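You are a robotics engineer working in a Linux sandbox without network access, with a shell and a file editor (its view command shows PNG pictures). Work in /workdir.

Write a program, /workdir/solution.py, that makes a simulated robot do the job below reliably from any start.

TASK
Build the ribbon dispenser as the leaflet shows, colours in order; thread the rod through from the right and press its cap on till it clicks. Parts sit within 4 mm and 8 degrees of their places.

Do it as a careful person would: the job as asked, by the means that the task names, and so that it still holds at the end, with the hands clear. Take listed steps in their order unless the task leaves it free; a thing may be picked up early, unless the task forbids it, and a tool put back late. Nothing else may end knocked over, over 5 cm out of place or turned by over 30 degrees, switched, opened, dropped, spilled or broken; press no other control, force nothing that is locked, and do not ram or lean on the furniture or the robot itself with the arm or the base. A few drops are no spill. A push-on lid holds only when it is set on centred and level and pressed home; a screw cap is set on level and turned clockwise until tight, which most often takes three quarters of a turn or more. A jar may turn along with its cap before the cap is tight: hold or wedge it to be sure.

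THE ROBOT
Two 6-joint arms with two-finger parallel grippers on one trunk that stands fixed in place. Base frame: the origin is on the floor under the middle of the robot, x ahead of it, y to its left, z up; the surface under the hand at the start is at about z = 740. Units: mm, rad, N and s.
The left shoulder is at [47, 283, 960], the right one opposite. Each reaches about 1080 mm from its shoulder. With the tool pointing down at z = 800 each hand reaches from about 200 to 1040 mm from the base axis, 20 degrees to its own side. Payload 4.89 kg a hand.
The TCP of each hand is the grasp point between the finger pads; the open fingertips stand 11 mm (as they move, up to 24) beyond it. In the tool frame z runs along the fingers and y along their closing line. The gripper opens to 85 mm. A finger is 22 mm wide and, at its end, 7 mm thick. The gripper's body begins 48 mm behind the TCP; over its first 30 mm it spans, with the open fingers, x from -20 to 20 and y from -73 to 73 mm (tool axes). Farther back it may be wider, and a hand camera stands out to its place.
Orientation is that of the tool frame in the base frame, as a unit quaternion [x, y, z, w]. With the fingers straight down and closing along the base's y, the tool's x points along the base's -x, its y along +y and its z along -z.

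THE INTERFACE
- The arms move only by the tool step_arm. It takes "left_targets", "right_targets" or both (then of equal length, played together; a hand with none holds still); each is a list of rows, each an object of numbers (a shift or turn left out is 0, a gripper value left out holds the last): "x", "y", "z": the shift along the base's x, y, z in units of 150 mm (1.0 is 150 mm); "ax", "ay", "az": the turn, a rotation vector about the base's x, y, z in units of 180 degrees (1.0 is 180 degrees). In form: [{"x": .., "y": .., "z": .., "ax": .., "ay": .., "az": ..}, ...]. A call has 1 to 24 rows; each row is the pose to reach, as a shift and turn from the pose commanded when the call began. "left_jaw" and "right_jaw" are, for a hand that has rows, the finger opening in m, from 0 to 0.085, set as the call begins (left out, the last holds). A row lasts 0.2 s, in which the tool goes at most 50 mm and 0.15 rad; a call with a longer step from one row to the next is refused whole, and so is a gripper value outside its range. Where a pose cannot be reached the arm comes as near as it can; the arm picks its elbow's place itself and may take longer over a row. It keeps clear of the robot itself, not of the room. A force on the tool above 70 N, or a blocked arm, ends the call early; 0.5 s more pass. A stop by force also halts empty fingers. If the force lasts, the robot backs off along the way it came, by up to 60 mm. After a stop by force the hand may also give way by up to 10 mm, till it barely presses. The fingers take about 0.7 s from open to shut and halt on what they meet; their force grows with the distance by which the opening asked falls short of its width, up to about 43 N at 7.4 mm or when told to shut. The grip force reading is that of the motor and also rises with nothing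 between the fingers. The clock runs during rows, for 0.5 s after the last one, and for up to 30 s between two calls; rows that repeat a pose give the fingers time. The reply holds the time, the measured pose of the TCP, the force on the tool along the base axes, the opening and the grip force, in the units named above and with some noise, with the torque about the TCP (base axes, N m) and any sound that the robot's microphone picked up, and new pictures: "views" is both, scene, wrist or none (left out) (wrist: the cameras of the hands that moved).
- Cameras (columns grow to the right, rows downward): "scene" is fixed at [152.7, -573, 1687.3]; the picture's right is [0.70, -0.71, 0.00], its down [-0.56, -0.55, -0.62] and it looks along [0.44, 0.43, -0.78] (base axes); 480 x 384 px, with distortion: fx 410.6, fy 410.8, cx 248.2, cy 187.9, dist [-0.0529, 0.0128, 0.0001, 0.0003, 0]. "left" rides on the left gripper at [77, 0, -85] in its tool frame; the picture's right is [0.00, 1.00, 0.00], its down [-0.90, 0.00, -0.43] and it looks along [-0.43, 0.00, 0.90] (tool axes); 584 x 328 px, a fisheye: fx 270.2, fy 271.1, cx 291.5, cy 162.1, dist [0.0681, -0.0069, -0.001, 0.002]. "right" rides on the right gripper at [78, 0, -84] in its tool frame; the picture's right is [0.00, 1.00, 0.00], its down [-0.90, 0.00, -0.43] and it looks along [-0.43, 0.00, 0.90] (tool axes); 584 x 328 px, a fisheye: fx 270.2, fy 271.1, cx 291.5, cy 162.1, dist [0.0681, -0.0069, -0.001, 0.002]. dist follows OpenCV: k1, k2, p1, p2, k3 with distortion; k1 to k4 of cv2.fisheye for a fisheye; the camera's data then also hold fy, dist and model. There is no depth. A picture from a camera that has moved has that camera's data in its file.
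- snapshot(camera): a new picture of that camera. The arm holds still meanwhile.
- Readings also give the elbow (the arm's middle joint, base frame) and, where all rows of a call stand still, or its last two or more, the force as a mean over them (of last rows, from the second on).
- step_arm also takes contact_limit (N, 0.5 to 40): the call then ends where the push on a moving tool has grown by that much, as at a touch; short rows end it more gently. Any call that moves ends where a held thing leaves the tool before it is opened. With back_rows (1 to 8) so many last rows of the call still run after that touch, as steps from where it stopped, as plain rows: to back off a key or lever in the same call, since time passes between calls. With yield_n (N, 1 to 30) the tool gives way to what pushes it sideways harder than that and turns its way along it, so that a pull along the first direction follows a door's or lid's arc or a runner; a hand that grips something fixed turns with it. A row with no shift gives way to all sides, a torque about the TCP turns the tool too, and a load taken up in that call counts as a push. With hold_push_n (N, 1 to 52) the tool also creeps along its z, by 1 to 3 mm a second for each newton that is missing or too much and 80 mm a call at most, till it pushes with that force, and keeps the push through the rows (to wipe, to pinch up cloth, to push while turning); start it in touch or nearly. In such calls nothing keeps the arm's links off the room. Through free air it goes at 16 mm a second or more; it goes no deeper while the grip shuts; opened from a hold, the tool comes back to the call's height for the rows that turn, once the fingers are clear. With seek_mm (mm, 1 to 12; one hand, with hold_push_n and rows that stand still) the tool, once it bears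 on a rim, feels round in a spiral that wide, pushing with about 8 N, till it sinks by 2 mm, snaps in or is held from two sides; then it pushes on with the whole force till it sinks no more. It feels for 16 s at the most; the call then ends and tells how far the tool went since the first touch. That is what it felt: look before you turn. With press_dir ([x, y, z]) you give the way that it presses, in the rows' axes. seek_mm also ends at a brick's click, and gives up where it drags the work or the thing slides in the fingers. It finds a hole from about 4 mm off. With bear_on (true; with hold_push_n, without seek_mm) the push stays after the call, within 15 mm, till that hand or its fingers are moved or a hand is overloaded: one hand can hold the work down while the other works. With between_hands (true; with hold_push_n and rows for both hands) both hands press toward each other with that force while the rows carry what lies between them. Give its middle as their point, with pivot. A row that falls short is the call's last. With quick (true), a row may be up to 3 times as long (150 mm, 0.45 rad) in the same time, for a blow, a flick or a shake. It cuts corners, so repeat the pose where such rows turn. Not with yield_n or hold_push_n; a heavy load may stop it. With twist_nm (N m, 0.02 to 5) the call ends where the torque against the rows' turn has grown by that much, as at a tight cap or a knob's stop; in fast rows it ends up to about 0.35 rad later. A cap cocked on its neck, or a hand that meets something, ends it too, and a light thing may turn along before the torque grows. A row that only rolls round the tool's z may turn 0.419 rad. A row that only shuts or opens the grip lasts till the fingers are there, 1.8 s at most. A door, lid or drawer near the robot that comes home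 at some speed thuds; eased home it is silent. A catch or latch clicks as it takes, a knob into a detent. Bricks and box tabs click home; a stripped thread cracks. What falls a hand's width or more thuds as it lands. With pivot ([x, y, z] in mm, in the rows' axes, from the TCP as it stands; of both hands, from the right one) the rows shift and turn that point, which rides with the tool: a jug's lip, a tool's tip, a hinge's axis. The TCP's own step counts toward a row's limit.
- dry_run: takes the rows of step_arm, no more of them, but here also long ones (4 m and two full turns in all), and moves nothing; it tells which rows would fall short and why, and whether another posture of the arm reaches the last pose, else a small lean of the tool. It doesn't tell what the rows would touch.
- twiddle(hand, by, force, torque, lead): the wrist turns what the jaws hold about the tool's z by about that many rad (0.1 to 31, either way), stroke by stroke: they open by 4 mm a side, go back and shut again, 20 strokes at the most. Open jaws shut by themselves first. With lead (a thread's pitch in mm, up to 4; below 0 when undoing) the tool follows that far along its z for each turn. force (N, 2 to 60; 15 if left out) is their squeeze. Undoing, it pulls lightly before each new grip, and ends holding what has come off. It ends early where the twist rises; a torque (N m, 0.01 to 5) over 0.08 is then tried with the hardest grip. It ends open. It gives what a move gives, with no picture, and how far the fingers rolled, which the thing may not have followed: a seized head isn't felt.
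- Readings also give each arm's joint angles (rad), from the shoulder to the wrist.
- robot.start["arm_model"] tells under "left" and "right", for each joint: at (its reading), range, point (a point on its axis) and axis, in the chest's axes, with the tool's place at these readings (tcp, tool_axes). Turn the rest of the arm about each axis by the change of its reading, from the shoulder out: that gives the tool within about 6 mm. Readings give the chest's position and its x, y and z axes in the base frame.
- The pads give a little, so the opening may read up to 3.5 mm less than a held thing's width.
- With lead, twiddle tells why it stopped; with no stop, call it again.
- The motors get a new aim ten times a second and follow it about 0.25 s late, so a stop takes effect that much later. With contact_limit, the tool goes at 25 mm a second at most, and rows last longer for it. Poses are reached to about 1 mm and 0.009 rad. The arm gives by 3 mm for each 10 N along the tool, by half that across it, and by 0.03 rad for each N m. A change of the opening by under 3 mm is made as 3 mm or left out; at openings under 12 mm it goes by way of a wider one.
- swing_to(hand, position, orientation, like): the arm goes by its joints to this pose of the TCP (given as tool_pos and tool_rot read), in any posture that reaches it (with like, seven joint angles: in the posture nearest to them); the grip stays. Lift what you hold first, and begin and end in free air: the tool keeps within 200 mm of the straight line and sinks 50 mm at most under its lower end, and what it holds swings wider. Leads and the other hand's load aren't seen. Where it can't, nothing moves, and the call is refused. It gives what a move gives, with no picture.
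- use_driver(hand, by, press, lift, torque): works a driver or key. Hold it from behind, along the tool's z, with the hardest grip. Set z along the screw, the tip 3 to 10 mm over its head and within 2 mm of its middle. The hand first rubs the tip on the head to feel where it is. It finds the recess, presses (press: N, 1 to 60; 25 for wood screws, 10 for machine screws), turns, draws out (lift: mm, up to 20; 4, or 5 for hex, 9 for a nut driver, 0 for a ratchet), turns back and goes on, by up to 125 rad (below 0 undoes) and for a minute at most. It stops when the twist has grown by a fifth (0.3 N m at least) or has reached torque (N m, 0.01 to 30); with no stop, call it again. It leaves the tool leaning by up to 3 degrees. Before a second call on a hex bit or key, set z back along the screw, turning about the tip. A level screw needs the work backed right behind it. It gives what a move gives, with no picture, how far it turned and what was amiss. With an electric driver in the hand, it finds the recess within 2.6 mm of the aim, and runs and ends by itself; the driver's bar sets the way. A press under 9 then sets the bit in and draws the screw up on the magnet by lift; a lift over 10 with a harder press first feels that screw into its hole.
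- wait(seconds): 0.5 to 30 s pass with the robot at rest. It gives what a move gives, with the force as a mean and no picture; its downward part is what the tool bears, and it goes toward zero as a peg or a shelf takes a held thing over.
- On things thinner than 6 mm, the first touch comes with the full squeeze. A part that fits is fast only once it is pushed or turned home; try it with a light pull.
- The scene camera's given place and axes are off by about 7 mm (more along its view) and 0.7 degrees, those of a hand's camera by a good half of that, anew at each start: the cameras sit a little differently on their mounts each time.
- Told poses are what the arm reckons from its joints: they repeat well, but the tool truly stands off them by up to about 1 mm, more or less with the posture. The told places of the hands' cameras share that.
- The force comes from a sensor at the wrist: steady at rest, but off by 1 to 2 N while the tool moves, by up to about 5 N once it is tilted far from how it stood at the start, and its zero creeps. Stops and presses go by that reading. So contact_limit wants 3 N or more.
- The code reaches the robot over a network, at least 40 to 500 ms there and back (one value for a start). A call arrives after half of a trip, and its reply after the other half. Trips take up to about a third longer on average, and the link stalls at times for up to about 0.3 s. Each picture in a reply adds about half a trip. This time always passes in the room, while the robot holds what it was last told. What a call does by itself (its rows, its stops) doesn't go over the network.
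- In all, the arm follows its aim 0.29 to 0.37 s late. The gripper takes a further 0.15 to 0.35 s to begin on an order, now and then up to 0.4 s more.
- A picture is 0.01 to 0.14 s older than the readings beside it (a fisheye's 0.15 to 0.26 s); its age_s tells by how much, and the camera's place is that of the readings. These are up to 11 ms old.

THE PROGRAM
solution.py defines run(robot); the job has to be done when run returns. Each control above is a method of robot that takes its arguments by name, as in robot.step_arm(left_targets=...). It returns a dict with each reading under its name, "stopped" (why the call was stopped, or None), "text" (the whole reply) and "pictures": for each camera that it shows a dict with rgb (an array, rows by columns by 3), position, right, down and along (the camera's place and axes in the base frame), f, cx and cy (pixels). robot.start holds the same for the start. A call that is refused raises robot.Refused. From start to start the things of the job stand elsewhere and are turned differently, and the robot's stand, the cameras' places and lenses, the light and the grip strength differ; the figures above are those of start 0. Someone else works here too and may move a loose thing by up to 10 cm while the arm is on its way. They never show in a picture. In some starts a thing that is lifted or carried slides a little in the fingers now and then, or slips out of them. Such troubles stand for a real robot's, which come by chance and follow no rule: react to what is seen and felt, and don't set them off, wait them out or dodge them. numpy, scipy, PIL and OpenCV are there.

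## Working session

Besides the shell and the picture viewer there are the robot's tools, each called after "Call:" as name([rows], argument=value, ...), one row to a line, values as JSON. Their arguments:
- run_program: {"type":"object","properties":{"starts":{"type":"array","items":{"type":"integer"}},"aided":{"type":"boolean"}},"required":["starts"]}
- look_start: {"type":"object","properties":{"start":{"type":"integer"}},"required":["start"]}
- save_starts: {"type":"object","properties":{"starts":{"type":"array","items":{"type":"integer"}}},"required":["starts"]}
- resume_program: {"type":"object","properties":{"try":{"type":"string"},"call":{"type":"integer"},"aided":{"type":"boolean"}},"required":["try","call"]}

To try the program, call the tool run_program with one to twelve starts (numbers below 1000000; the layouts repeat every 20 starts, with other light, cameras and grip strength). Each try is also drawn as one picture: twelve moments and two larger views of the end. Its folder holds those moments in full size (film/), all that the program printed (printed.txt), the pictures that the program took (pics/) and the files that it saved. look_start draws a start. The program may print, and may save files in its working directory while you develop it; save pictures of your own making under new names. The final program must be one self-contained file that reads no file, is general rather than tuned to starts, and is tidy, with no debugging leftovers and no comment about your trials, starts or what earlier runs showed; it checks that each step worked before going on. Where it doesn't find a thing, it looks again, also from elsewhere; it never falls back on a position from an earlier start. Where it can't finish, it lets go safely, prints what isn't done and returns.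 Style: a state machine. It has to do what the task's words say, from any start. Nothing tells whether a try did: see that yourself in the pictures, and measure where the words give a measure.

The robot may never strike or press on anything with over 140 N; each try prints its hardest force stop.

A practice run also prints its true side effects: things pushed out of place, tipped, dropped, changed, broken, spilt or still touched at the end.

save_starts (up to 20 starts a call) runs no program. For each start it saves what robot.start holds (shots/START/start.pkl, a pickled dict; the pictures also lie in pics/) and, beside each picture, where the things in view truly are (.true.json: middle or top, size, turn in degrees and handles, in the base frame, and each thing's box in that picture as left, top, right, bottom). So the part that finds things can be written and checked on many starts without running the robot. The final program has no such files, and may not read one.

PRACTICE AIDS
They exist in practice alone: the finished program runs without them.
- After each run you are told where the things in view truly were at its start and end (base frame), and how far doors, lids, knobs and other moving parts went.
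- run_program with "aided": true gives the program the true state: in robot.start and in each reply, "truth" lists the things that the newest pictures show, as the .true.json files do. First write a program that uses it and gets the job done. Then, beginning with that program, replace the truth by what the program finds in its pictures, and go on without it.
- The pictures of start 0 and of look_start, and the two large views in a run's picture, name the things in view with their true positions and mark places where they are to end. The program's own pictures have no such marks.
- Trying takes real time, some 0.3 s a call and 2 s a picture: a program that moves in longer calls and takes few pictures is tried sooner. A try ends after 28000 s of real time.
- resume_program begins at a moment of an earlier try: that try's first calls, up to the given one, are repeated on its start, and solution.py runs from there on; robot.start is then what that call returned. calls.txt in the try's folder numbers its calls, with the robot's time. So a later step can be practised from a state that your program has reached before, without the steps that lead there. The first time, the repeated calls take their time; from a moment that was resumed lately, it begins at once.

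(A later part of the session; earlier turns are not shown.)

View /workdir/v/a.png

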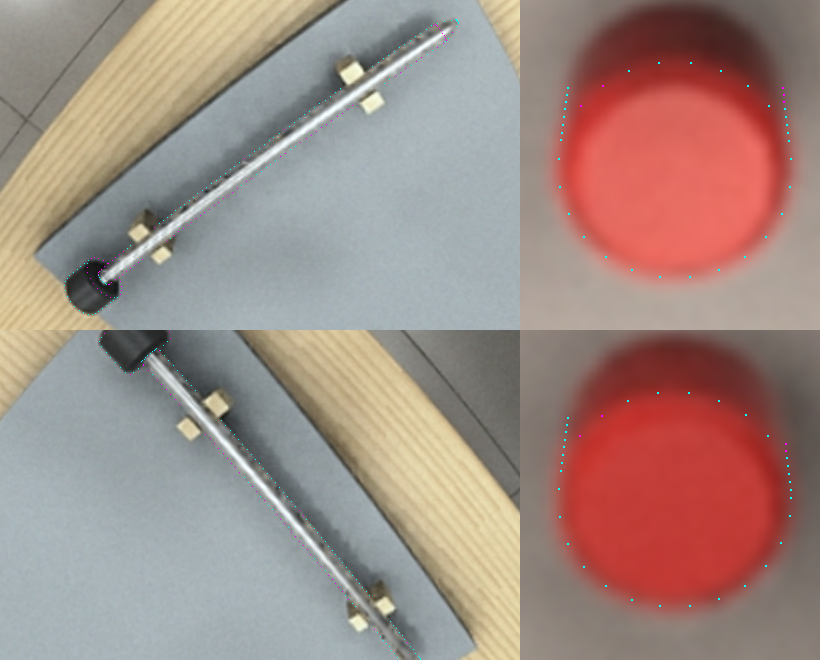

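```bash
cd /workdir && ls && wc -l src/*.py dbg.py && cat src/a_geometry.py src/b_shapes.py
```

```text
build.py
cam0.py
dbg.py
dev.py
ed.py
ev.py
ex
mk.sh
mock.py
pics
replay.py
runs
shots
solution.py
src
start0
summ.py
t1.py
t2.py
t3.py
t4.py
t5.py
t6.py
t7.py
t8.py
tools.py
v
  209 src/a_geometry.py
  135 src/b_shapes.py
  244 src/c_vision.py
  162 src/d_search.py
  164 src/e_hand.py
  114 src/f_bench.py
  150 src/g_parts.py
  171 src/h_workshop.py
  200 src/i_job.py
   75 dbg.py
 1624 total
"""Builds the ribbon dispenser of the leaflet with two arms and their hand cameras.

Lengths are in mm, angles in degrees unless a name says otherwise, poses are 4 x 4 matrices.
"""
from copy import copy
from enum import Enum
from functools import lru_cache

import cv2
import numpy as np
from scipy import fft
from scipy.ndimage import gaussian_filter1d
from scipy.spatial.transform import Rotation

# ====================================================================== geometry

X, Y, Z = np.eye(3)
EYE = np.eye(4)


def pose(position=(0, 0, 0), rotation=np.eye(3)):
    result = np.eye(4)
    result[:3, :3], result[:3, 3] = rotation, position
    return result


def shift(x=0.0, y=0.0, z=0.0):
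    return pose((x, y, z))


def turn(axis, degrees):
    return twist(np.r_[0, 0, 0, np.asarray(axis) * np.radians(degrees)])


def twist(step):
    """The pose of a shift and a rotation vector (rad)."""
    return pose(step[:3], Rotation.from_rotvec(step[3:]).as_matrix())


def untwist(frame):
    return np.r_[frame[:3, 3], Rotation.from_matrix(frame[:3, :3]).as_rotvec()]


def flat(x, y, z, yaw):
    return shift(x, y, z) @ turn(Z, yaw)


def inverse(frame):
    return pose(-frame[:3, :3].T @ frame[:3, 3], frame[:3, :3].T)


def carry(frame, points):
    return np.asarray(points, float) @ frame[:3, :3].T + frame[:3, 3]


def unit(vectors):
    return vectors / (np.linalg.norm(vectors, axis=-1, keepdims=True) + 1e-12)


def angle_between(a, b):
    return np.degrees(np.arccos(np.clip(unit(a) @ unit(b), -1, 1)))


def yaw_of(frame):
    return np.degrees(np.arctan2(frame[1, 0], frame[0, 0]))


def wrap(degrees):
    return (degrees + 180) % 360 - 180


def apart(a, b):
    """Distance and angle between two poses."""
    step = untwist(inverse(a) @ b)
    return np.linalg.norm(step[:3]), np.degrees(np.linalg.norm(step[3:]))


def swing(a, b):
    """The smallest rotation that takes direction a to direction b."""
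    return turn(unit(np.cross(a, b)), angle_between(a, b))


def ramp(values, low, high):
    return np.clip((values - low) / (high - low), 0, 1)


def rectangle(x0, x1, y0, y1):
    return np.array([[x0, y0], [x1, y0], [x1, y1], [x0, y1]], float)


def arc(radius, start=0.0, sweep=360.0, centre=(0, 0)):
    count = int(sweep / (9 if radius > 15 else 15))
    angles = np.radians(start + np.linspace(0, sweep, count + 1))
    points = np.c_[np.cos(angles), np.sin(angles)] * radius + centre
    return points[:-1] if sweep == 360 else points


class Solid:
    """A convex solid between two outlines that lie at two heights of a frame."""

    def __init__(self, outline, low, high, frame=EYE, top=None):
        count = len(outline)
        lower = carry(frame, np.c_[outline, np.full(count, low)])
        upper = carry(frame, np.c_[outline if top is None else top, np.full(count, high)])
        self.corners = np.r_[lower, upper]
        self.middle = self.corners.mean(0)
        self.radius = np.linalg.norm(self.corners - self.middle, axis=1).max()
        sides = unit(np.cross(np.roll(lower, -1, 0) - lower, upper - lower))
        sides *= np.sign(((lower - self.middle) * sides).sum(1))[:, None]
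        up = frame[:3, 2]
        self.normals = np.r_[sides, [-up, up]]
        self.offsets = (self.corners @ self.normals.T).max(0)
        self.edges = []
        for i in range(count):
            j = (i + 1) % count
            self.edges += [(lower[i], lower[j], sides[i], -up), (upper[i], upper[j], sides[i], up),
                           (lower[i], upper[i], sides[i], sides[i - 1])]
        self.skin = np.concatenate([np.linspace(a, b, 2 + int(np.linalg.norm(b - a) / 30)) for a, b, _, _ in self.edges])

    def distance(self, points):
        """How far points lie outside, at least; negative inside."""
        return (points @ self.normals.T - self.offsets).max(-1)

    def hides(self, points, eye, margin):
        """Which points the solid, grown by a margin, hides from an eye."""
        height = points @ self.normals.T - self.offsets - margin
        rate = (eye - points) @ self.normals.T
        rate = np.where(abs(rate) < 1e-9, 1e-9, rate)
        crossing = -height / rate
        enter = np.where(rate < 0, crossing, 0).max(1)
        leave = np.where(rate > 0, crossing, 1).min(1)
        return np.maximum(enter, 0) < np.minimum(leave, 1)


def box(x0, x1, y0, y1, z0, z1):
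    return Solid(rectangle(x0, x1, y0, y1), z0, z1)


def marking(outline, height, frame=EYE, facing=1):
    """The edges of a flat outline on a face: a slot, a hole or a label."""
    points, normal = carry(frame, np.c_[outline, np.full(len(outline), height)]), facing * frame[:3, 2]
    return [(a, b, normal, normal) for a, b in zip(points, np.roll(points, -1, 0))]


def slot_marking(x, y, half_x, half_y, height):
    """A chamfered slot: its rim shows on the near side, and the top of its dark wall on the far side."""
    edges = []
    rim, wall = (marking(rectangle(x - half_x + inset, x + half_x - inset, y - half_y + inset, y + half_y - inset), height)
                 for inset in (0, 1.15))
    for (a, b, _, _), (c, d, _, _) in zip(rim, wall):
        inward = unit(np.cross(Z, b - a))
        edges += [(a, b, Z, unit(inward - 0.08 * Z)), (c, d, unit(inward + 0.07 * Z), unit(inward + 0.07 * Z))]
    return edges


class Shape:
    """Convex solids, with points strung along the edges that a picture can show."""

    def __init__(self, solids, markings=(), step=3.0, unseen=()):
        self.solids = list(solids) + list(unseen)
        rows = []
        edges = [(edge, False) for solid in solids for edge in solid.edges] + [(edge, True) for edge in markings]
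        for (a, b, left, right), drawn in edges:
            count = max(1, int(round(np.linalg.norm(b - a) / step)))
            sharp = left @ right > 0.99 if drawn else left @ right < 0.6
            rows += [np.r_[a + (b - a) * (k + 0.5) / count, unit(b - a), left, right, sharp] for k in range(count)]
        rows = np.array(rows)
        self.points, self.tangents, self.left, self.right = np.split(rows[:, :12], 4, axis=1)
        self.sharp = rows[:, 12] > 0
        self.skin = np.concatenate([solid.corners for solid in self.solids] + [self.points[self.sharp]])
        self.middle = (self.skin.min(0) + self.skin.max(0)) / 2
        self.radius = np.linalg.norm(self.skin - self.middle, axis=1).max()

    def outline(self, eye):
        """Which edge points face an eye as a contour or as a crease."""
        sight = unit(eye - self.points)
        left, right = (sight * self.left).sum(1), (sight * self.right).sum(1)
        contour = (left > 0) != (right > 0)
        crease = self.sharp & (np.minimum(left, right) > 0.15)
        return (contour | crease) & (abs((sight * self.tangents).sum(1)) < 0.97)

    def hides(self, points, eye, margin):
        hidden = np.zeros(len(points), bool)
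        way = unit(eye - points)
        for solid in self.solids:
            near = np.linalg.norm(np.cross(solid.middle - points, way), axis=1) < solid.radius + 2 * abs(margin)
            near &= ~hidden
            if near.any():
                hidden[near] = solid.hides(points[near], eye, margin)
        return hidden

    def distance(self, points, limit=40.0):
        """The least distance of points from the shape, up to a limit."""
        for solid in self.solids:
            near = np.linalg.norm(points - solid.middle, axis=1) < solid.radius + limit
            if near.any():
                limit = min(limit, solid.distance(points[near]).min())
        return limit


def room_between(shape_a, pose_a, shape_b, pose_b, limit=40.0):
    """About how far apart two shapes are, up to a limit; negative where they overlap."""
    b_in_a = inverse(pose_a) @ pose_b
    if np.linalg.norm(carry(b_in_a, shape_b.middle) - shape_a.middle) > shape_a.radius + shape_b.radius + limit:
        return limit
    limit = shape_a.distance(carry(b_in_a, shape_b.skin), limit)
    return shape_b.distance(carry(inverse(b_in_a), shape_a.skin), limit)


# ====================================================================== the things of the job

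TABLE_Z = 740.0
BOARD_TOP = 14.0
BASE_TOP = 22.0
SLOT_DEPTH = 10.0
SLOT_Y = 8.0
HOLE_HEIGHT = 38.5
AXIS_HEIGHT = BASE_TOP - SLOT_DEPTH + HOLE_HEIGHT
END_X = 82.0
DIVIDER_XS = (-48.0, -16.0, 16.0, 48.0)
ROLL_XS = {"white": -64.0, "green": -32.0, "red": 0.0, "yellow": 32.0, "purple": 64.0}
PEG_X, PEG_Y = 88.0, -42.0
ROD_SHAFT, ROD_HEAD = 186.0, 16.0
ALONG_X = pose(rotation=np.array([Y, Z, X]).T)

# Where the parts wait, in the frames of their boards.
END_PLATE_STANDS = ((-19.5, 5.0), (-80.5, 5.0))
DIVIDER_STANDS = ((80.7, 85.0), (26.9, 85.0), (-26.9, 85.0), (-80.7, 85.0))
ROD_STAND = (0.0, -102.0)


def plate_shape(thickness, width, height, bore):
    """Origin in the middle of the foot, x across the faces, z up."""
    outline = np.r_[[[width / 2, 0]], arc(width / 2, 0, 180, (0, height - width / 2)), [[-width / 2, 0]]]
    hole = arc(bore / 2, centre=(0, HOLE_HEIGHT))
    holes = [edge for side in (-1, 1) for edge in marking(hole, side * thickness / 2, ALONG_X, side)]
    return Shape([Solid(outline, -thickness / 2, thickness / 2, ALONG_X)], holes, 2.5)


def base_shape():
    """Origin under the middle, x toward the rod's head, the pegs at -y."""
    lines = [edge for x in DIVIDER_XS for edge in slot_marking(x, SLOT_Y, 2.75, 20.9, BASE_TOP)]
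    lines += [edge for x in (-END_X, END_X) for edge in slot_marking(x, SLOT_Y, 4.75, 25.9, BASE_TOP)]
    pegs = [Solid(arc(2.5, centre=(x, PEG_Y))[::2], BASE_TOP, BASE_TOP + 14) for x in (-PEG_X, PEG_X)]
    wedges = [Solid(np.array([[11, 0], [23.5, 0], [23.5, 7]]) * [side, 1] + [SLOT_Y, BASE_TOP], x - 12, x + 12, ALONG_X)
              for x in ROLL_XS.values() for side in (-1, 1)]
    return Shape([box(-105, 105, -55, 55, 0, BASE_TOP)] + pegs, lines, unseen=wedges)


def roll_shape():
    """Origin in the middle, z along the bore."""
    rings = [edge for side in (-1, 1) for radius in (21.0, 5.5)
             for edge in marking(arc(radius), side * 12.5, facing=side)]
    return Shape([Solid(arc(28.0), -12.5, 12.5)], rings, 2.5)


def rod_shape():
    """Origin where the shaft leaves the head, x toward the head."""
    taper = Solid(arc(1.0), -ROD_SHAFT, 8 - ROD_SHAFT, ALONG_X, top=arc(4.0))
    shaft = Solid(arc(4.0), 8 - ROD_SHAFT, 0, ALONG_X)
    return Shape([taper, shaft, Solid(arc(11.0), 0, ROD_HEAD, ALONG_X)], step=2.5)


def guide_shape():
    """Origin under the middle, x along the bar, z along the teeth."""
    teeth = [box(x - 1.6, x + 1.6, -4, 4, 12, 26) for x in (-80, -48, -16, 16, 48, 80)]
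    holes = [edge for x in (-PEG_X, PEG_X) for edge in marking(arc(3.0, centre=(x, 0))[::2], 12)]
    return Shape([box(-98, 98, -8, 8, 0, 12)] + teeth, holes, 2.5)


BOARD = Shape([box(-115, 115, -130, 130, 0, BOARD_TOP)], step=4.0)
CRADLES = Shape([box(x - 5, x + 5, -113, -91, BOARD_TOP, 30) for x in (-56, 56)])
LEAFLET = Shape([Solid(np.array([[0, 0], [195, 0], [135, 268]]), -212, 212, ALONG_X)], step=12.0)
BASE = base_shape()
END_PLATE = plate_shape(8.0, 50.0, 63.5, 9.5)
DIVIDER = plate_shape(4.0, 40.0, 58.5, 12.0)
ROLL = roll_shape()
ROD = rod_shape()
CAP = Shape([Solid(arc(11.0), -10, 10)], step=2.0)  # origin in the middle, open toward -z
GUIDE = guide_shape()


class Thing:
    """A thing of the job: its shape, and its pose on the table or in the tool frame of the hand that holds it."""

    def __init__(self, name, shape, place, seat=None):
        self.name, self.shape, self.place = name, shape, place
        self.seat = seat  # the pose it is to have in the frame of the dispenser's base
        self.parent = None  # the hand that holds it, or the thing that it rides on

    @property
    def pose(self):
        return self.place if self.parent is None else self.parent.pose @ self.place

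    @property
    def middle(self):
        return carry(self.pose, self.shape.middle)

    def put(self, where, parent=None):
        self.parent = parent
        self.place = where if parent is None else inverse(parent.pose) @ where

    def attach(self, parent):
        self.put(self.pose, parent)


# ====================================================================== the gripper

DOWN = turn(Y, 180)
CAMERA_IN_TOOL = pose((76.7, 0, -84.1), np.array([[0, 1, 0], [-0.903, 0, -0.43], [-0.43, 0, 0.903]]).T)


def finger_reach(gap):
    """How far the fingertips stand beyond the tool point at an opening."""
    return np.sqrt(57.5 ** 2 - (gap / 2 - 5.5) ** 2) - 33.7


def fingertip_shape(tip=9.5, inner=42.4, outer=50.3):
    """The contour that the open fingers' ends show to their own camera."""
    lines = []
    for side in (-1, 1):
        path = np.array([[9, outer, tip - 6], [9, outer, tip - 1], [9, outer - 1, tip], [9, inner + 1, tip],
                         [7, inner, tip], [-7, inner, tip]]) * [1, side, 1]
        lines += [(a, b, -Z, -Z) for a, b in zip(path[::2], path[1::2])]
    return Shape([], lines, 1.0)


FINGERTIPS = fingertip_shape()


@lru_cache(maxsize=None)
def gripper_shape(gap, with_camera=True):
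    tip, half = finger_reach(gap), gap / 2
    solids = [box(-20, 20, -42, 42, -100, -48), Solid(arc(38.0)[::2], -200, -97), box(-56, -37, -22, 22, -122, -79)]
    for side in (-1, 1):
        finger = np.array([[half, tip], [half + 7, tip], [half + 14, tip - 38], [half, tip - 38]])
        links = np.array([[half + 3, tip - 36], [half + 24, tip - 36], [half + 36, tip - 50], [40, -85], [6, -60]])
        links = cv2.convexHull(links.astype(np.float32))[:, 0]
        solids += [Solid(finger * [side, 1], -11, 11, ALONG_X), Solid(links * [side, 1], -19, 19, ALONG_X)]
    if with_camera:
        solids.append(Solid(rectangle(-15, 15, -16, 16), -28, 0, CAMERA_IN_TOOL))
    return Shape(solids, step=5.0)
```

```bash
cd /workdir && cat src/c_vision.py src/d_search.py
```

```text
# ====================================================================== pictures

class Camera:
    """A hand's camera: how it truly sits on its mount, and the hue that the table has in it."""

    def __init__(self):
        self.mount = EYE
        self.table_hue = None


class View:
    """One fisheye picture, with the poses of its camera and of the tool that carries it."""

    def __init__(self, picture, camera, gap):
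        self.camera, self.gap = camera, gap
        self.slack = EYE  # how far the arm stood off its told pose, as far as a fit has shown it
        self.blockers = []  # what stood in the way only while this picture was taken
        axes = Rotation.from_matrix(np.c_[picture["right"], picture["down"], picture["along"]]).as_matrix()
        self.told = pose(picture["position"], axes)
        self.tool = self.told @ inverse(CAMERA_IN_TOOL)
        self.focal = np.array([picture["f"], picture["fy"]])
        self.centre = np.array([picture["cx"], picture["cy"]])
        self.lens = np.r_[np.array(picture["dist"])[::-1], 1.0]
        self.rgb = np.asarray(picture["rgb"], np.float32)
        self.size = np.array(self.rgb.shape[1::-1])
        self.free = self.free_pixels()
        self.tones = self.tones_against_table()

    @property
    def pose(self):
        return self.told @ self.camera.mount @ self.slack

    def pixels(self, local):
        """Where points given in the camera's frame appear."""
        radius = np.hypot(local[..., 0], local[..., 1]) + 1e-12
        angle = np.arctan2(radius, local[..., 2])
        return local[..., :2] * (angle * np.polyval(self.lens, angle ** 2) / radius)[..., None] * self.focal + self.centre

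    def project(self, points):
        return self.pixels(carry(inverse(self.pose), points))

    def sample(self, image, pixels, how=cv2.INTER_LINEAR):
        pixels = pixels.astype(np.float32)
        return cv2.remap(image, pixels[..., 0], pixels[..., 1], how)

    def shows(self, pixels):
        return self.sample(self.free, pixels.reshape(-1, 1, 2)).reshape(pixels.shape[:-1]) > 0.99

    def free_pixels(self):
        """The part of the picture that neither the lens's rim nor the fingers cover."""
        columns, rows = np.meshgrid(np.arange(self.size[0]), np.arange(self.size[1]))
        free = (np.hypot(columns - self.centre[0], rows - self.centre[1]) < 1.08 * self.focal[0]).astype(np.uint8)
        to_camera = inverse(self.pose) @ self.tool
        for solid in gripper_shape(round(self.gap), False).solids[3:]:
            hull = cv2.convexHull(self.pixels(carry(to_camera, solid.corners)).astype(np.int32))
            cv2.fillConvexPoly(free, hull, 0)
        margin = 5 if self.camera.mount is not EYE else 21
        free = cv2.erode(free, np.ones((margin, margin), np.uint8))
        free[:3], free[-3:], free[:, :3], free[:, -3:] = 0, 0, 0, 0
        return free.astype(np.float32)

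    def tones_against_table(self):
        """Log brightness, log red/green and log green/blue, all zero for the table's wood."""
        red, green, blue = np.moveaxis(np.log(cv2.GaussianBlur(self.rgb, (0, 0), 0.7) + 8), -1, 0)
        tones = np.dstack([(red + green + blue) / 3, red - green, green - blue])
        clipped = self.rgb[..., 0] >= 248
        if self.camera.table_hue is None:
            values = tones[(self.free > 0) & ~clipped & (self.rgb[..., 0] > 110)]
            warm = values[values[:, 2] > np.percentile(values[:, 2], 88) - 0.1]
            self.camera.table_hue = np.median(warm[:, 1:], axis=0)
        tones[..., 1:] -= self.camera.table_hue
        burnt = clipped & (tones[..., 2] > -0.16)
        tones[burnt, 1:] = np.maximum(tones[burnt, 1:], 0)
        values = tones[self.free > 0]
        table = values[np.linalg.norm(values[:, 1:], axis=1) < 0.06]
        tones[..., 0] -= np.median(table[:, 0]) if len(table) > 2000 else np.percentile(values[:, 0], 75)
        return tones


# ====================================================================== fitting shapes to edges

MOUNT_SPREAD = np.r_[3.0, 3.0, 6.0, np.radians([0.4, 0.4, 0.4])]
ARM_SPREAD = np.r_[0.5, 0.5, 0.5, np.radians([0.08, 0.08, 0.08])]


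class Edges:
    """The edge points of a thing that one view should show, and the picture's steps across them."""

    STRIDE = 0.5

    def __init__(self, view, shape, where, blockers, width, masked=True):
        self.view = view
        eye = view.pose[:3, 3]
        local_eye = carry(inverse(where), eye)
        chosen = np.flatnonzero(shape.outline(local_eye))
        chosen = chosen[~shape.hides(shape.points[chosen], local_eye, -0.3)]
        points = carry(where, shape.points[chosen])
        seen = view.shows(view.project(points)) if masked and len(points) else np.ones(len(points), bool)
        for other, other_pose in blockers + view.blockers * masked:
            back = inverse(other_pose)
            seen[seen] = ~other.hides(carry(back, points[seen]), carry(back, eye), 0.8)
        self.points, tangents = shape.points[chosen[seen]], shape.tangents[chosen[seen]]
        self.count = len(self.points)
        if self.count:
            self.pixels = view.project(carry(where, self.points))
            along = unit(view.project(carry(where, self.points + 0.3 * tangents)) - self.pixels)
            self.normals = along[:, ::-1] * [1, -1]
            self.offsets = np.arange(-2 * width - 6, 2 * width + 7) * self.STRIDE
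            self.steps = self.steps_across(along, masked)

    def steps_across(self, along, masked):
        """The size of the colour step at each offset, with hue counting more than brightness."""
        lines = self.pixels[:, None] + self.offsets[:, None] * self.normals[:, None]
        colour = np.mean([self.view.sample(self.view.rgb, lines + k * along[:, None], cv2.INTER_CUBIC)
                          for k in (-1.4, 0, 1.4)], axis=0)
        slope = gaussian_filter1d(colour, 1.6, axis=1, order=1) / self.STRIDE
        level = gaussian_filter1d(colour, 8.0, axis=1) + 25
        change = slope / level
        brightness = change.mean(2)
        hue = np.linalg.norm(change - brightness[..., None], axis=2)
        return np.hypot(brightness, 2.0 * hue) * (self.view.sample(self.view.free, lines) if masked else 1)

    def motion(self, where):
        """Pixels across the edges per shift and turn of the thing (its frame), and per those of the camera."""
        to_camera = inverse(self.view.pose) @ where
        local = carry(to_camera, self.points)
        gradient = np.stack([((self.view.pixels(local + 0.05 * axis) - self.pixels) * self.normals).sum(1) / 0.05
                             for axis in np.eye(3)], axis=1)
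        own = gradient @ to_camera[:3, :3]
        return np.c_[own, np.cross(self.points, own)], -np.c_[gradient, np.cross(local, gradient)]

    def ridges(self):
        """The steps that are stronger than their neighbours, rated from 0 to 1."""
        steps = self.steps
        peaks = np.zeros_like(steps)
        peaks[:, 1:-1] = (steps[:, 1:-1] > steps[:, :-2]) & (steps[:, 1:-1] >= steps[:, 2:])
        return peaks * steps ** 2 / (steps ** 2 + 0.035 ** 2)

    def nearest(self, width):
        """For each point the offset of the step that most likely is its edge, and that step's rating."""
        ridges = self.ridges() * (abs(self.offsets) <= width)
        best = (ridges * np.exp(-0.5 * (self.offsets / (0.7 * width)) ** 2)).argmax(1).clip(1, len(self.offsets) - 2)
        rows = np.arange(self.count)
        before, at, after = (self.steps[rows, best + k] for k in (-1, 0, 1))
        fraction = np.clip(0.5 * (before - after) / (before - 2 * at + after - 1e-9), -1, 1)
        return self.offsets[best] + self.STRIDE * fraction, ridges[rows, best]


def spread(shifts, turns, frame=EYE):
    """A matrix whose columns are the one-sigma shifts and turns of a thing, along the axes of a frame in it."""
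    axes, origin = frame[:3, :3], frame[:3, 3]
    columns = [np.r_[axis, 0, 0, 0] * size for axis, size in zip(axes.T, shifts)]
    columns += [np.r_[np.cross(origin, axis), axis] * np.radians(size) for axis, size in zip(axes.T, turns)]
    return np.array([column for column in columns if column.any()]).T


class Fit:
    """The pose at which a shape's edges best lie on those of some pictures."""

    def __init__(self, views, shape, guess, freedom, blockers=(), play=1.0):
        self.views, self.shape, self.blockers = [copy(view) for view in views], shape, list(blockers)
        self.pose, self.freedom = guess, freedom
        self.moved = np.zeros(freedom.shape[1])
        self.play = ARM_SPREAD * play * (len(views) > 1)
        self.slacks = {view: np.zeros(6) for view in self.views}
        self.score, self.count = 0.0, 0

    def edges(self, width):
        found = [Edges(view, self.shape, self.pose, self.blockers, width) for view in self.views]
        return [edges for edges in found if edges.count]

    def step(self, amounts):
        self.pose = self.pose @ twist(self.freedom @ amounts)
        self.moved += amounts

    def search(self, reach=1.0):
        """Random search, from blurred steps to sharp ones, over the poses that the freedom allows."""
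        found = self.edges(24)
        if not found:
            return self
        rates = np.concatenate([edges.motion(self.pose)[0] for edges in found]) @ self.freedom / Edges.STRIDE
        ridges = np.concatenate([edges.ridges() for edges in found]).astype(np.float32)
        every = max(1, len(rates) // 300)
        rates, ridges = rates[::every], ridges[::every]
        rows, length = np.arange(len(rates)), ridges.shape[1]
        random = np.random.default_rng(0)
        scale = np.sqrt((rates ** 2).mean(0)) + 1e-6
        trials = random.normal(size=(3000, len(scale))) * reach
        for blur in (5.0, 3.5, 2.5, 1.8, 1.4):
            soft = np.max([np.roll(ridges, k, 1) * np.exp(-0.5 * (k / blur) ** 2) for k in range(-10, 11)], axis=0)
            soft = soft - 0.7 * soft.mean(1, keepdims=True)
            soft[:, [0, -1]] = 0
            at = np.rint(trials @ rates.T + length // 2).astype(int).clip(0, length - 1)
            merit = soft[rows, at].mean(1) - 0.004 * ((trials + self.moved) ** 2).sum(1)
            best = trials[np.argsort(-merit)[:40]]
            jitter = random.normal(size=(1200, len(scale))) * np.minimum(0.5 * blur / scale, 0.5 * reach)
            trials = np.r_[best, np.tile(best, (30, 1)) + jitter]
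        self.step(best[0])
        return self

    def refine(self, widths=(4, 3, 2, 2), camera=None, fingers=False):
        """Robust least squares on the nearest steps; with a camera, its mount is solved for too."""
        for width in widths:
            found = self.edges(width)
            if not found:
                self.score, self.count = 0.0, 0
                return self
            own = len(self.moved)
            known = np.r_[self.moved, untwist(camera.mount) / MOUNT_SPREAD if camera else np.zeros(6),
                          np.ravel([self.slacks[edges.view] for edges in found])]
            blocks = []
            for index, edges in enumerate(found):
                of_thing, of_camera = edges.motion(self.pose)
                rates = np.zeros((edges.count, len(known)))
                rates[:, :own] = of_thing @ self.freedom
                rates[:, own:own + 6] = of_camera * MOUNT_SPREAD * bool(camera)
                rates[:, own + 6 * index + 6:own + 6 * index + 12] = of_camera * self.play
                blocks.append((rates, *edges.nearest(width)))
                if fingers:
                    tips = Edges(edges.view, FINGERTIPS, edges.view.tool, [], width, masked=False)
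                    rates = np.zeros((tips.count, len(known)))
                    rates[:, own:own + 6] = tips.motion(edges.view.tool)[1] * MOUNT_SPREAD
                    blocks.append((rates, *tips.nearest(width)))
            rates, offsets, ratings = (np.concatenate(part) for part in zip(*blocks))
            amounts = np.zeros(len(known))
            for softness in np.linspace(width / 2, width / 5, 6):
                weights = 2.0 * ratings / (1 + ((offsets - rates @ amounts) / softness) ** 2)
                stiffness = rates.T @ (rates * weights[:, None]) + np.eye(len(known))
                amounts = np.linalg.solve(stiffness, rates.T @ (weights * offsets) - known)
            self.step(amounts[:own])
            if camera:
                camera.mount = camera.mount @ twist(amounts[own:own + 6] * MOUNT_SPREAD)
            else:
                for edges, more in zip(found, amounts[own + 6:].reshape(-1, 6)):
                    self.slacks[edges.view] += more
                    edges.view.slack = edges.view.slack @ twist(more * self.play)
            self.score = float(np.mean(ratings * np.exp(-0.5 * ((offsets - rates @ amounts) / 0.8) ** 2)))
            self.count = len(offsets)
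        return self

    def solve(self):
        return self.search().search().search(0.4).refine()


# ====================================================================== finding things by colour, seen from above

NEUTRAL = (-0.16, -0.28)


def hue_distance(tones, hue):
    return np.hypot(tones[..., 1] - hue[0], tones[..., 2] - hue[1])


def neutral(tones):
    return ramp(hue_distance(tones, NEUTRAL), 0.19, 0.11)


def gray(tones):
    return neutral(tones) * ramp(tones[..., 0], -0.9, -0.6)


def white(tones):
    return neutral(tones) * ramp(tones[..., 0], -0.08, 0.17)


def wood(tones):
    return ramp(hue_distance(tones, (0.01, 0.02)), 0.17, 0.10) * ramp(tones[..., 0], -0.9, -0.6)


def beech(tones):
    return ramp(0.08 * tones[..., 1] + 0.12 * tones[..., 2], 0.005, 0.016) * ramp(hue_distance(tones, (0.08, 0.12)), 0.4, 0.25)


def dark(tones):
    return ramp(tones[..., 0], -0.1, -0.7)


def groove(tones):
    shade = np.ascontiguousarray(tones[..., 0] - 0.5 * tones[..., 2])
    return ramp(cv2.morphologyEx(shade, cv2.MORPH_BLACKHAT, np.ones((7, 7), np.uint8)), 0.05, 0.3)


def black(tones):
    return ramp(tones[..., 0], -0.7, -1.1) * ramp(hue_distance(tones, (-0.13, -0.22)), 0.25, 0.15)


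def walnut(tones):
    return ramp(tones[..., 1] - 0.5 * tones[..., 2], 0.0, 0.08) * ramp(tones[..., 0], -0.15, -0.45) \
        * ramp(tones[..., 1], 0.6, 0.45)


def cherry(tones):
    return ramp(tones[..., 1], 0.25, 0.45) * ramp(tones[..., 2], 0.0, -0.12)


RIBBONS = {
    "white": lambda tones: neutral(tones) * ramp(tones[..., 0], -0.45, -0.15),
    "green": lambda tones: ramp(tones[..., 1], -0.28, -0.42) * ramp(tones[..., 0], -0.3, -0.6),
    "red": lambda tones: ramp(tones[..., 1], 0.35, 0.55),
    "yellow": lambda tones: ramp(tones[..., 2], 0.3, 0.55) * ramp(tones[..., 1], 0.35, 0.2),
    "purple": lambda tones: ramp(tones[..., 2], -0.45, -0.65),
}


def patch(half_x, half_y, x=0.0, y=0.0):
    return lambda u, v: (abs(u - x) <= half_x) & (abs(v - y) <= half_y)


def ring(inner, outer):
    return lambda u, v: (np.hypot(u, v) >= inner) & (np.hypot(u, v) <= outer)


def less(area, hole):
    return lambda u, v: area(u, v) & ~hole(u, v)


def slots(u, v):
    return np.any([patch(3.5, 21, x, SLOT_Y)(u, v) for x in (-END_X, END_X) + DIVIDER_XS], axis=0)


class Stencil:
    """How a thing looks from above: areas with the tones that they should, or should not, have."""

    def __init__(self, radius, cell, heights, parts):
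        self.radius, self.cell, self.heights, self.parts = radius, cell, heights, parts


BOARD_STENCIL = Stencil(195, 5, [14], [(1, gray, less(patch(115, 130), patch(85, 100))),
                                       (-1, gray, less(patch(135, 150), patch(118, 133)))])
LEAFLET_STENCIL = Stencil(250, 5, [4], [(1, wood, patch(205, 10, y=-14)), (-1, wood, patch(205, 12, y=14)),
                                        (1, neutral, patch(205, 7, y=9)),
                                        (-0.3, neutral, less(patch(240, 8, y=8), patch(215, 30)))])
BASE_STENCIL = Stencil(140, 2.5, [BASE_TOP], [(0.5, beech, less(patch(104, 54), patch(88, 34))),
                                              (-0.5, beech, less(patch(119, 69), patch(107, 57))),
                                              (1, groove, slots), (-1, groove, less(patch(100, 21, y=SLOT_Y), slots))])
GUIDE_STENCIL = Stencil(120, 2.5, [12, 26], [(1, walnut, patch(97, 7)),
                                             (-0.7, dark, less(patch(112, 26), patch(104, 17)))])
CAP_STENCIL = Stencil(30, 2, [17, 32], [(1, cherry, ring(0, 9)), (-1, cherry, ring(22, 29))])
HEAD_STENCIL = Stencil(32, 2, [14, 30], [(1, black, ring(0, 8)), (-1, black, ring(22, 31))])
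ROLL_STENCILS = {colour: Stencil(46, 2, [25, 32, 39], [(0.6, tone, ring(22.5, 26.5)), (0.6, white, ring(8, 17)),
                                                        (-0.3, white, ring(0, 4)), (-0.5, white, ring(37, 45))])
                 for colour, tone in RIBBONS.items()}


class Overhead:
    """Pictures laid onto a level plane, leaving out what known things cover."""

    def __init__(self, views, area, height, cell, covers=()):
        self.xs, self.ys = np.arange(area[0], area[1], cell), np.arange(area[2], area[3], cell)
        self.x, self.y = np.meshgrid(self.xs, self.ys)
        points = np.dstack([self.x, self.y, np.full(self.x.shape, TABLE_Z + height)])
        self.tones, self.weights = [], []
        for view in views:
            free = view.free.copy()
            for shape, where in covers:
                for solid in shape.solids:
                    local = carry(inverse(view.pose) @ where, solid.skin)
                    local = local[local[:, 2] > 0.2 * np.linalg.norm(local, axis=1)]
                    if len(local) > 2:
                        cv2.fillConvexPoly(free, cv2.convexHull(view.pixels(local).astype(np.int32)), 0)
            pixels = view.project(points)
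            steepness = unit(view.pose[:3, 3] - points)[..., 2]
            self.tones.append(view.sample(view.tones, pixels))
            self.weights.append(view.sample(free, pixels) * np.clip(steepness, 0, 1) ** 4)
        self.total = np.sum(self.weights, axis=0)
        self.seen = (self.total > 0.02).astype(np.float32)

    def layer(self, tone):
        summed = sum(tone(tones) * weights for tones, weights in zip(self.tones, self.weights))
        return (self.seen * summed / np.maximum(self.total, 1e-6)).astype(np.float32)


def find(views, stencil, area, yaws=(0,), covers=()):
    """The best place for a stencil in an area (x0, x1, y0, y1): its score, and a pose at the height that fits."""
    rim = stencil.radius
    reach = np.arange(-(rim // stencil.cell), rim // stencil.cell + 1) * stencil.cell
    x, y = np.meshgrid(reach, reach)
    best = (-np.inf, None)
    for height in stencil.heights:
        plan = Overhead(views, np.add(area, [-rim, rim, -rim, rim]), height, stencil.cell, covers)
        inside = (plan.x >= area[0]) & (plan.x <= area[1]) & (plan.y >= area[2]) & (plan.y <= area[3])
        size = [fft.next_fast_len(length, real=True) for length in plan.x.shape]
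        layers = {tone: fft.rfft2(plan.layer(tone), size) for _, tone, _ in stencil.parts}
        for yaw in yaws:
            cos, sin = np.cos(np.radians(yaw)), np.sin(np.radians(yaw))
            spectrum = 0
            for weight, tone, region in stencil.parts:
                kernel = region(x * cos + y * sin, y * cos - x * sin).astype(np.float32)
                spectrum = spectrum + layers[tone] * fft.rfft2(kernel * (weight / kernel.sum()), size).conj()
            score = np.roll(fft.irfft2(spectrum, size), len(reach) // 2, (0, 1))[:len(plan.ys), :len(plan.xs)]
            score[~inside] = -9
            at = np.unravel_index(score.argmax(), score.shape)
            if score[at] > best[0]:
                best = (float(score[at]), flat(plan.x[at], plan.y[at], TABLE_Z + height, yaw))
    return best


def front_edge(views, covers):
    """The table's near edge, as the slope and offset of x over y."""
    plan = Overhead(views, (300, 720, -450, 350), 0, 4, covers)
    change = np.cumsum((3 * plan.layer(wood) - 1) * plan.seen, axis=1)
    edge = plan.xs[change.argmin(1)]
    slope = np.median((edge[100:] - edge[:100]) / (plan.ys[100:] - plan.ys[:100]))
    return slope, np.median(edge - slope * plan.ys)
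```

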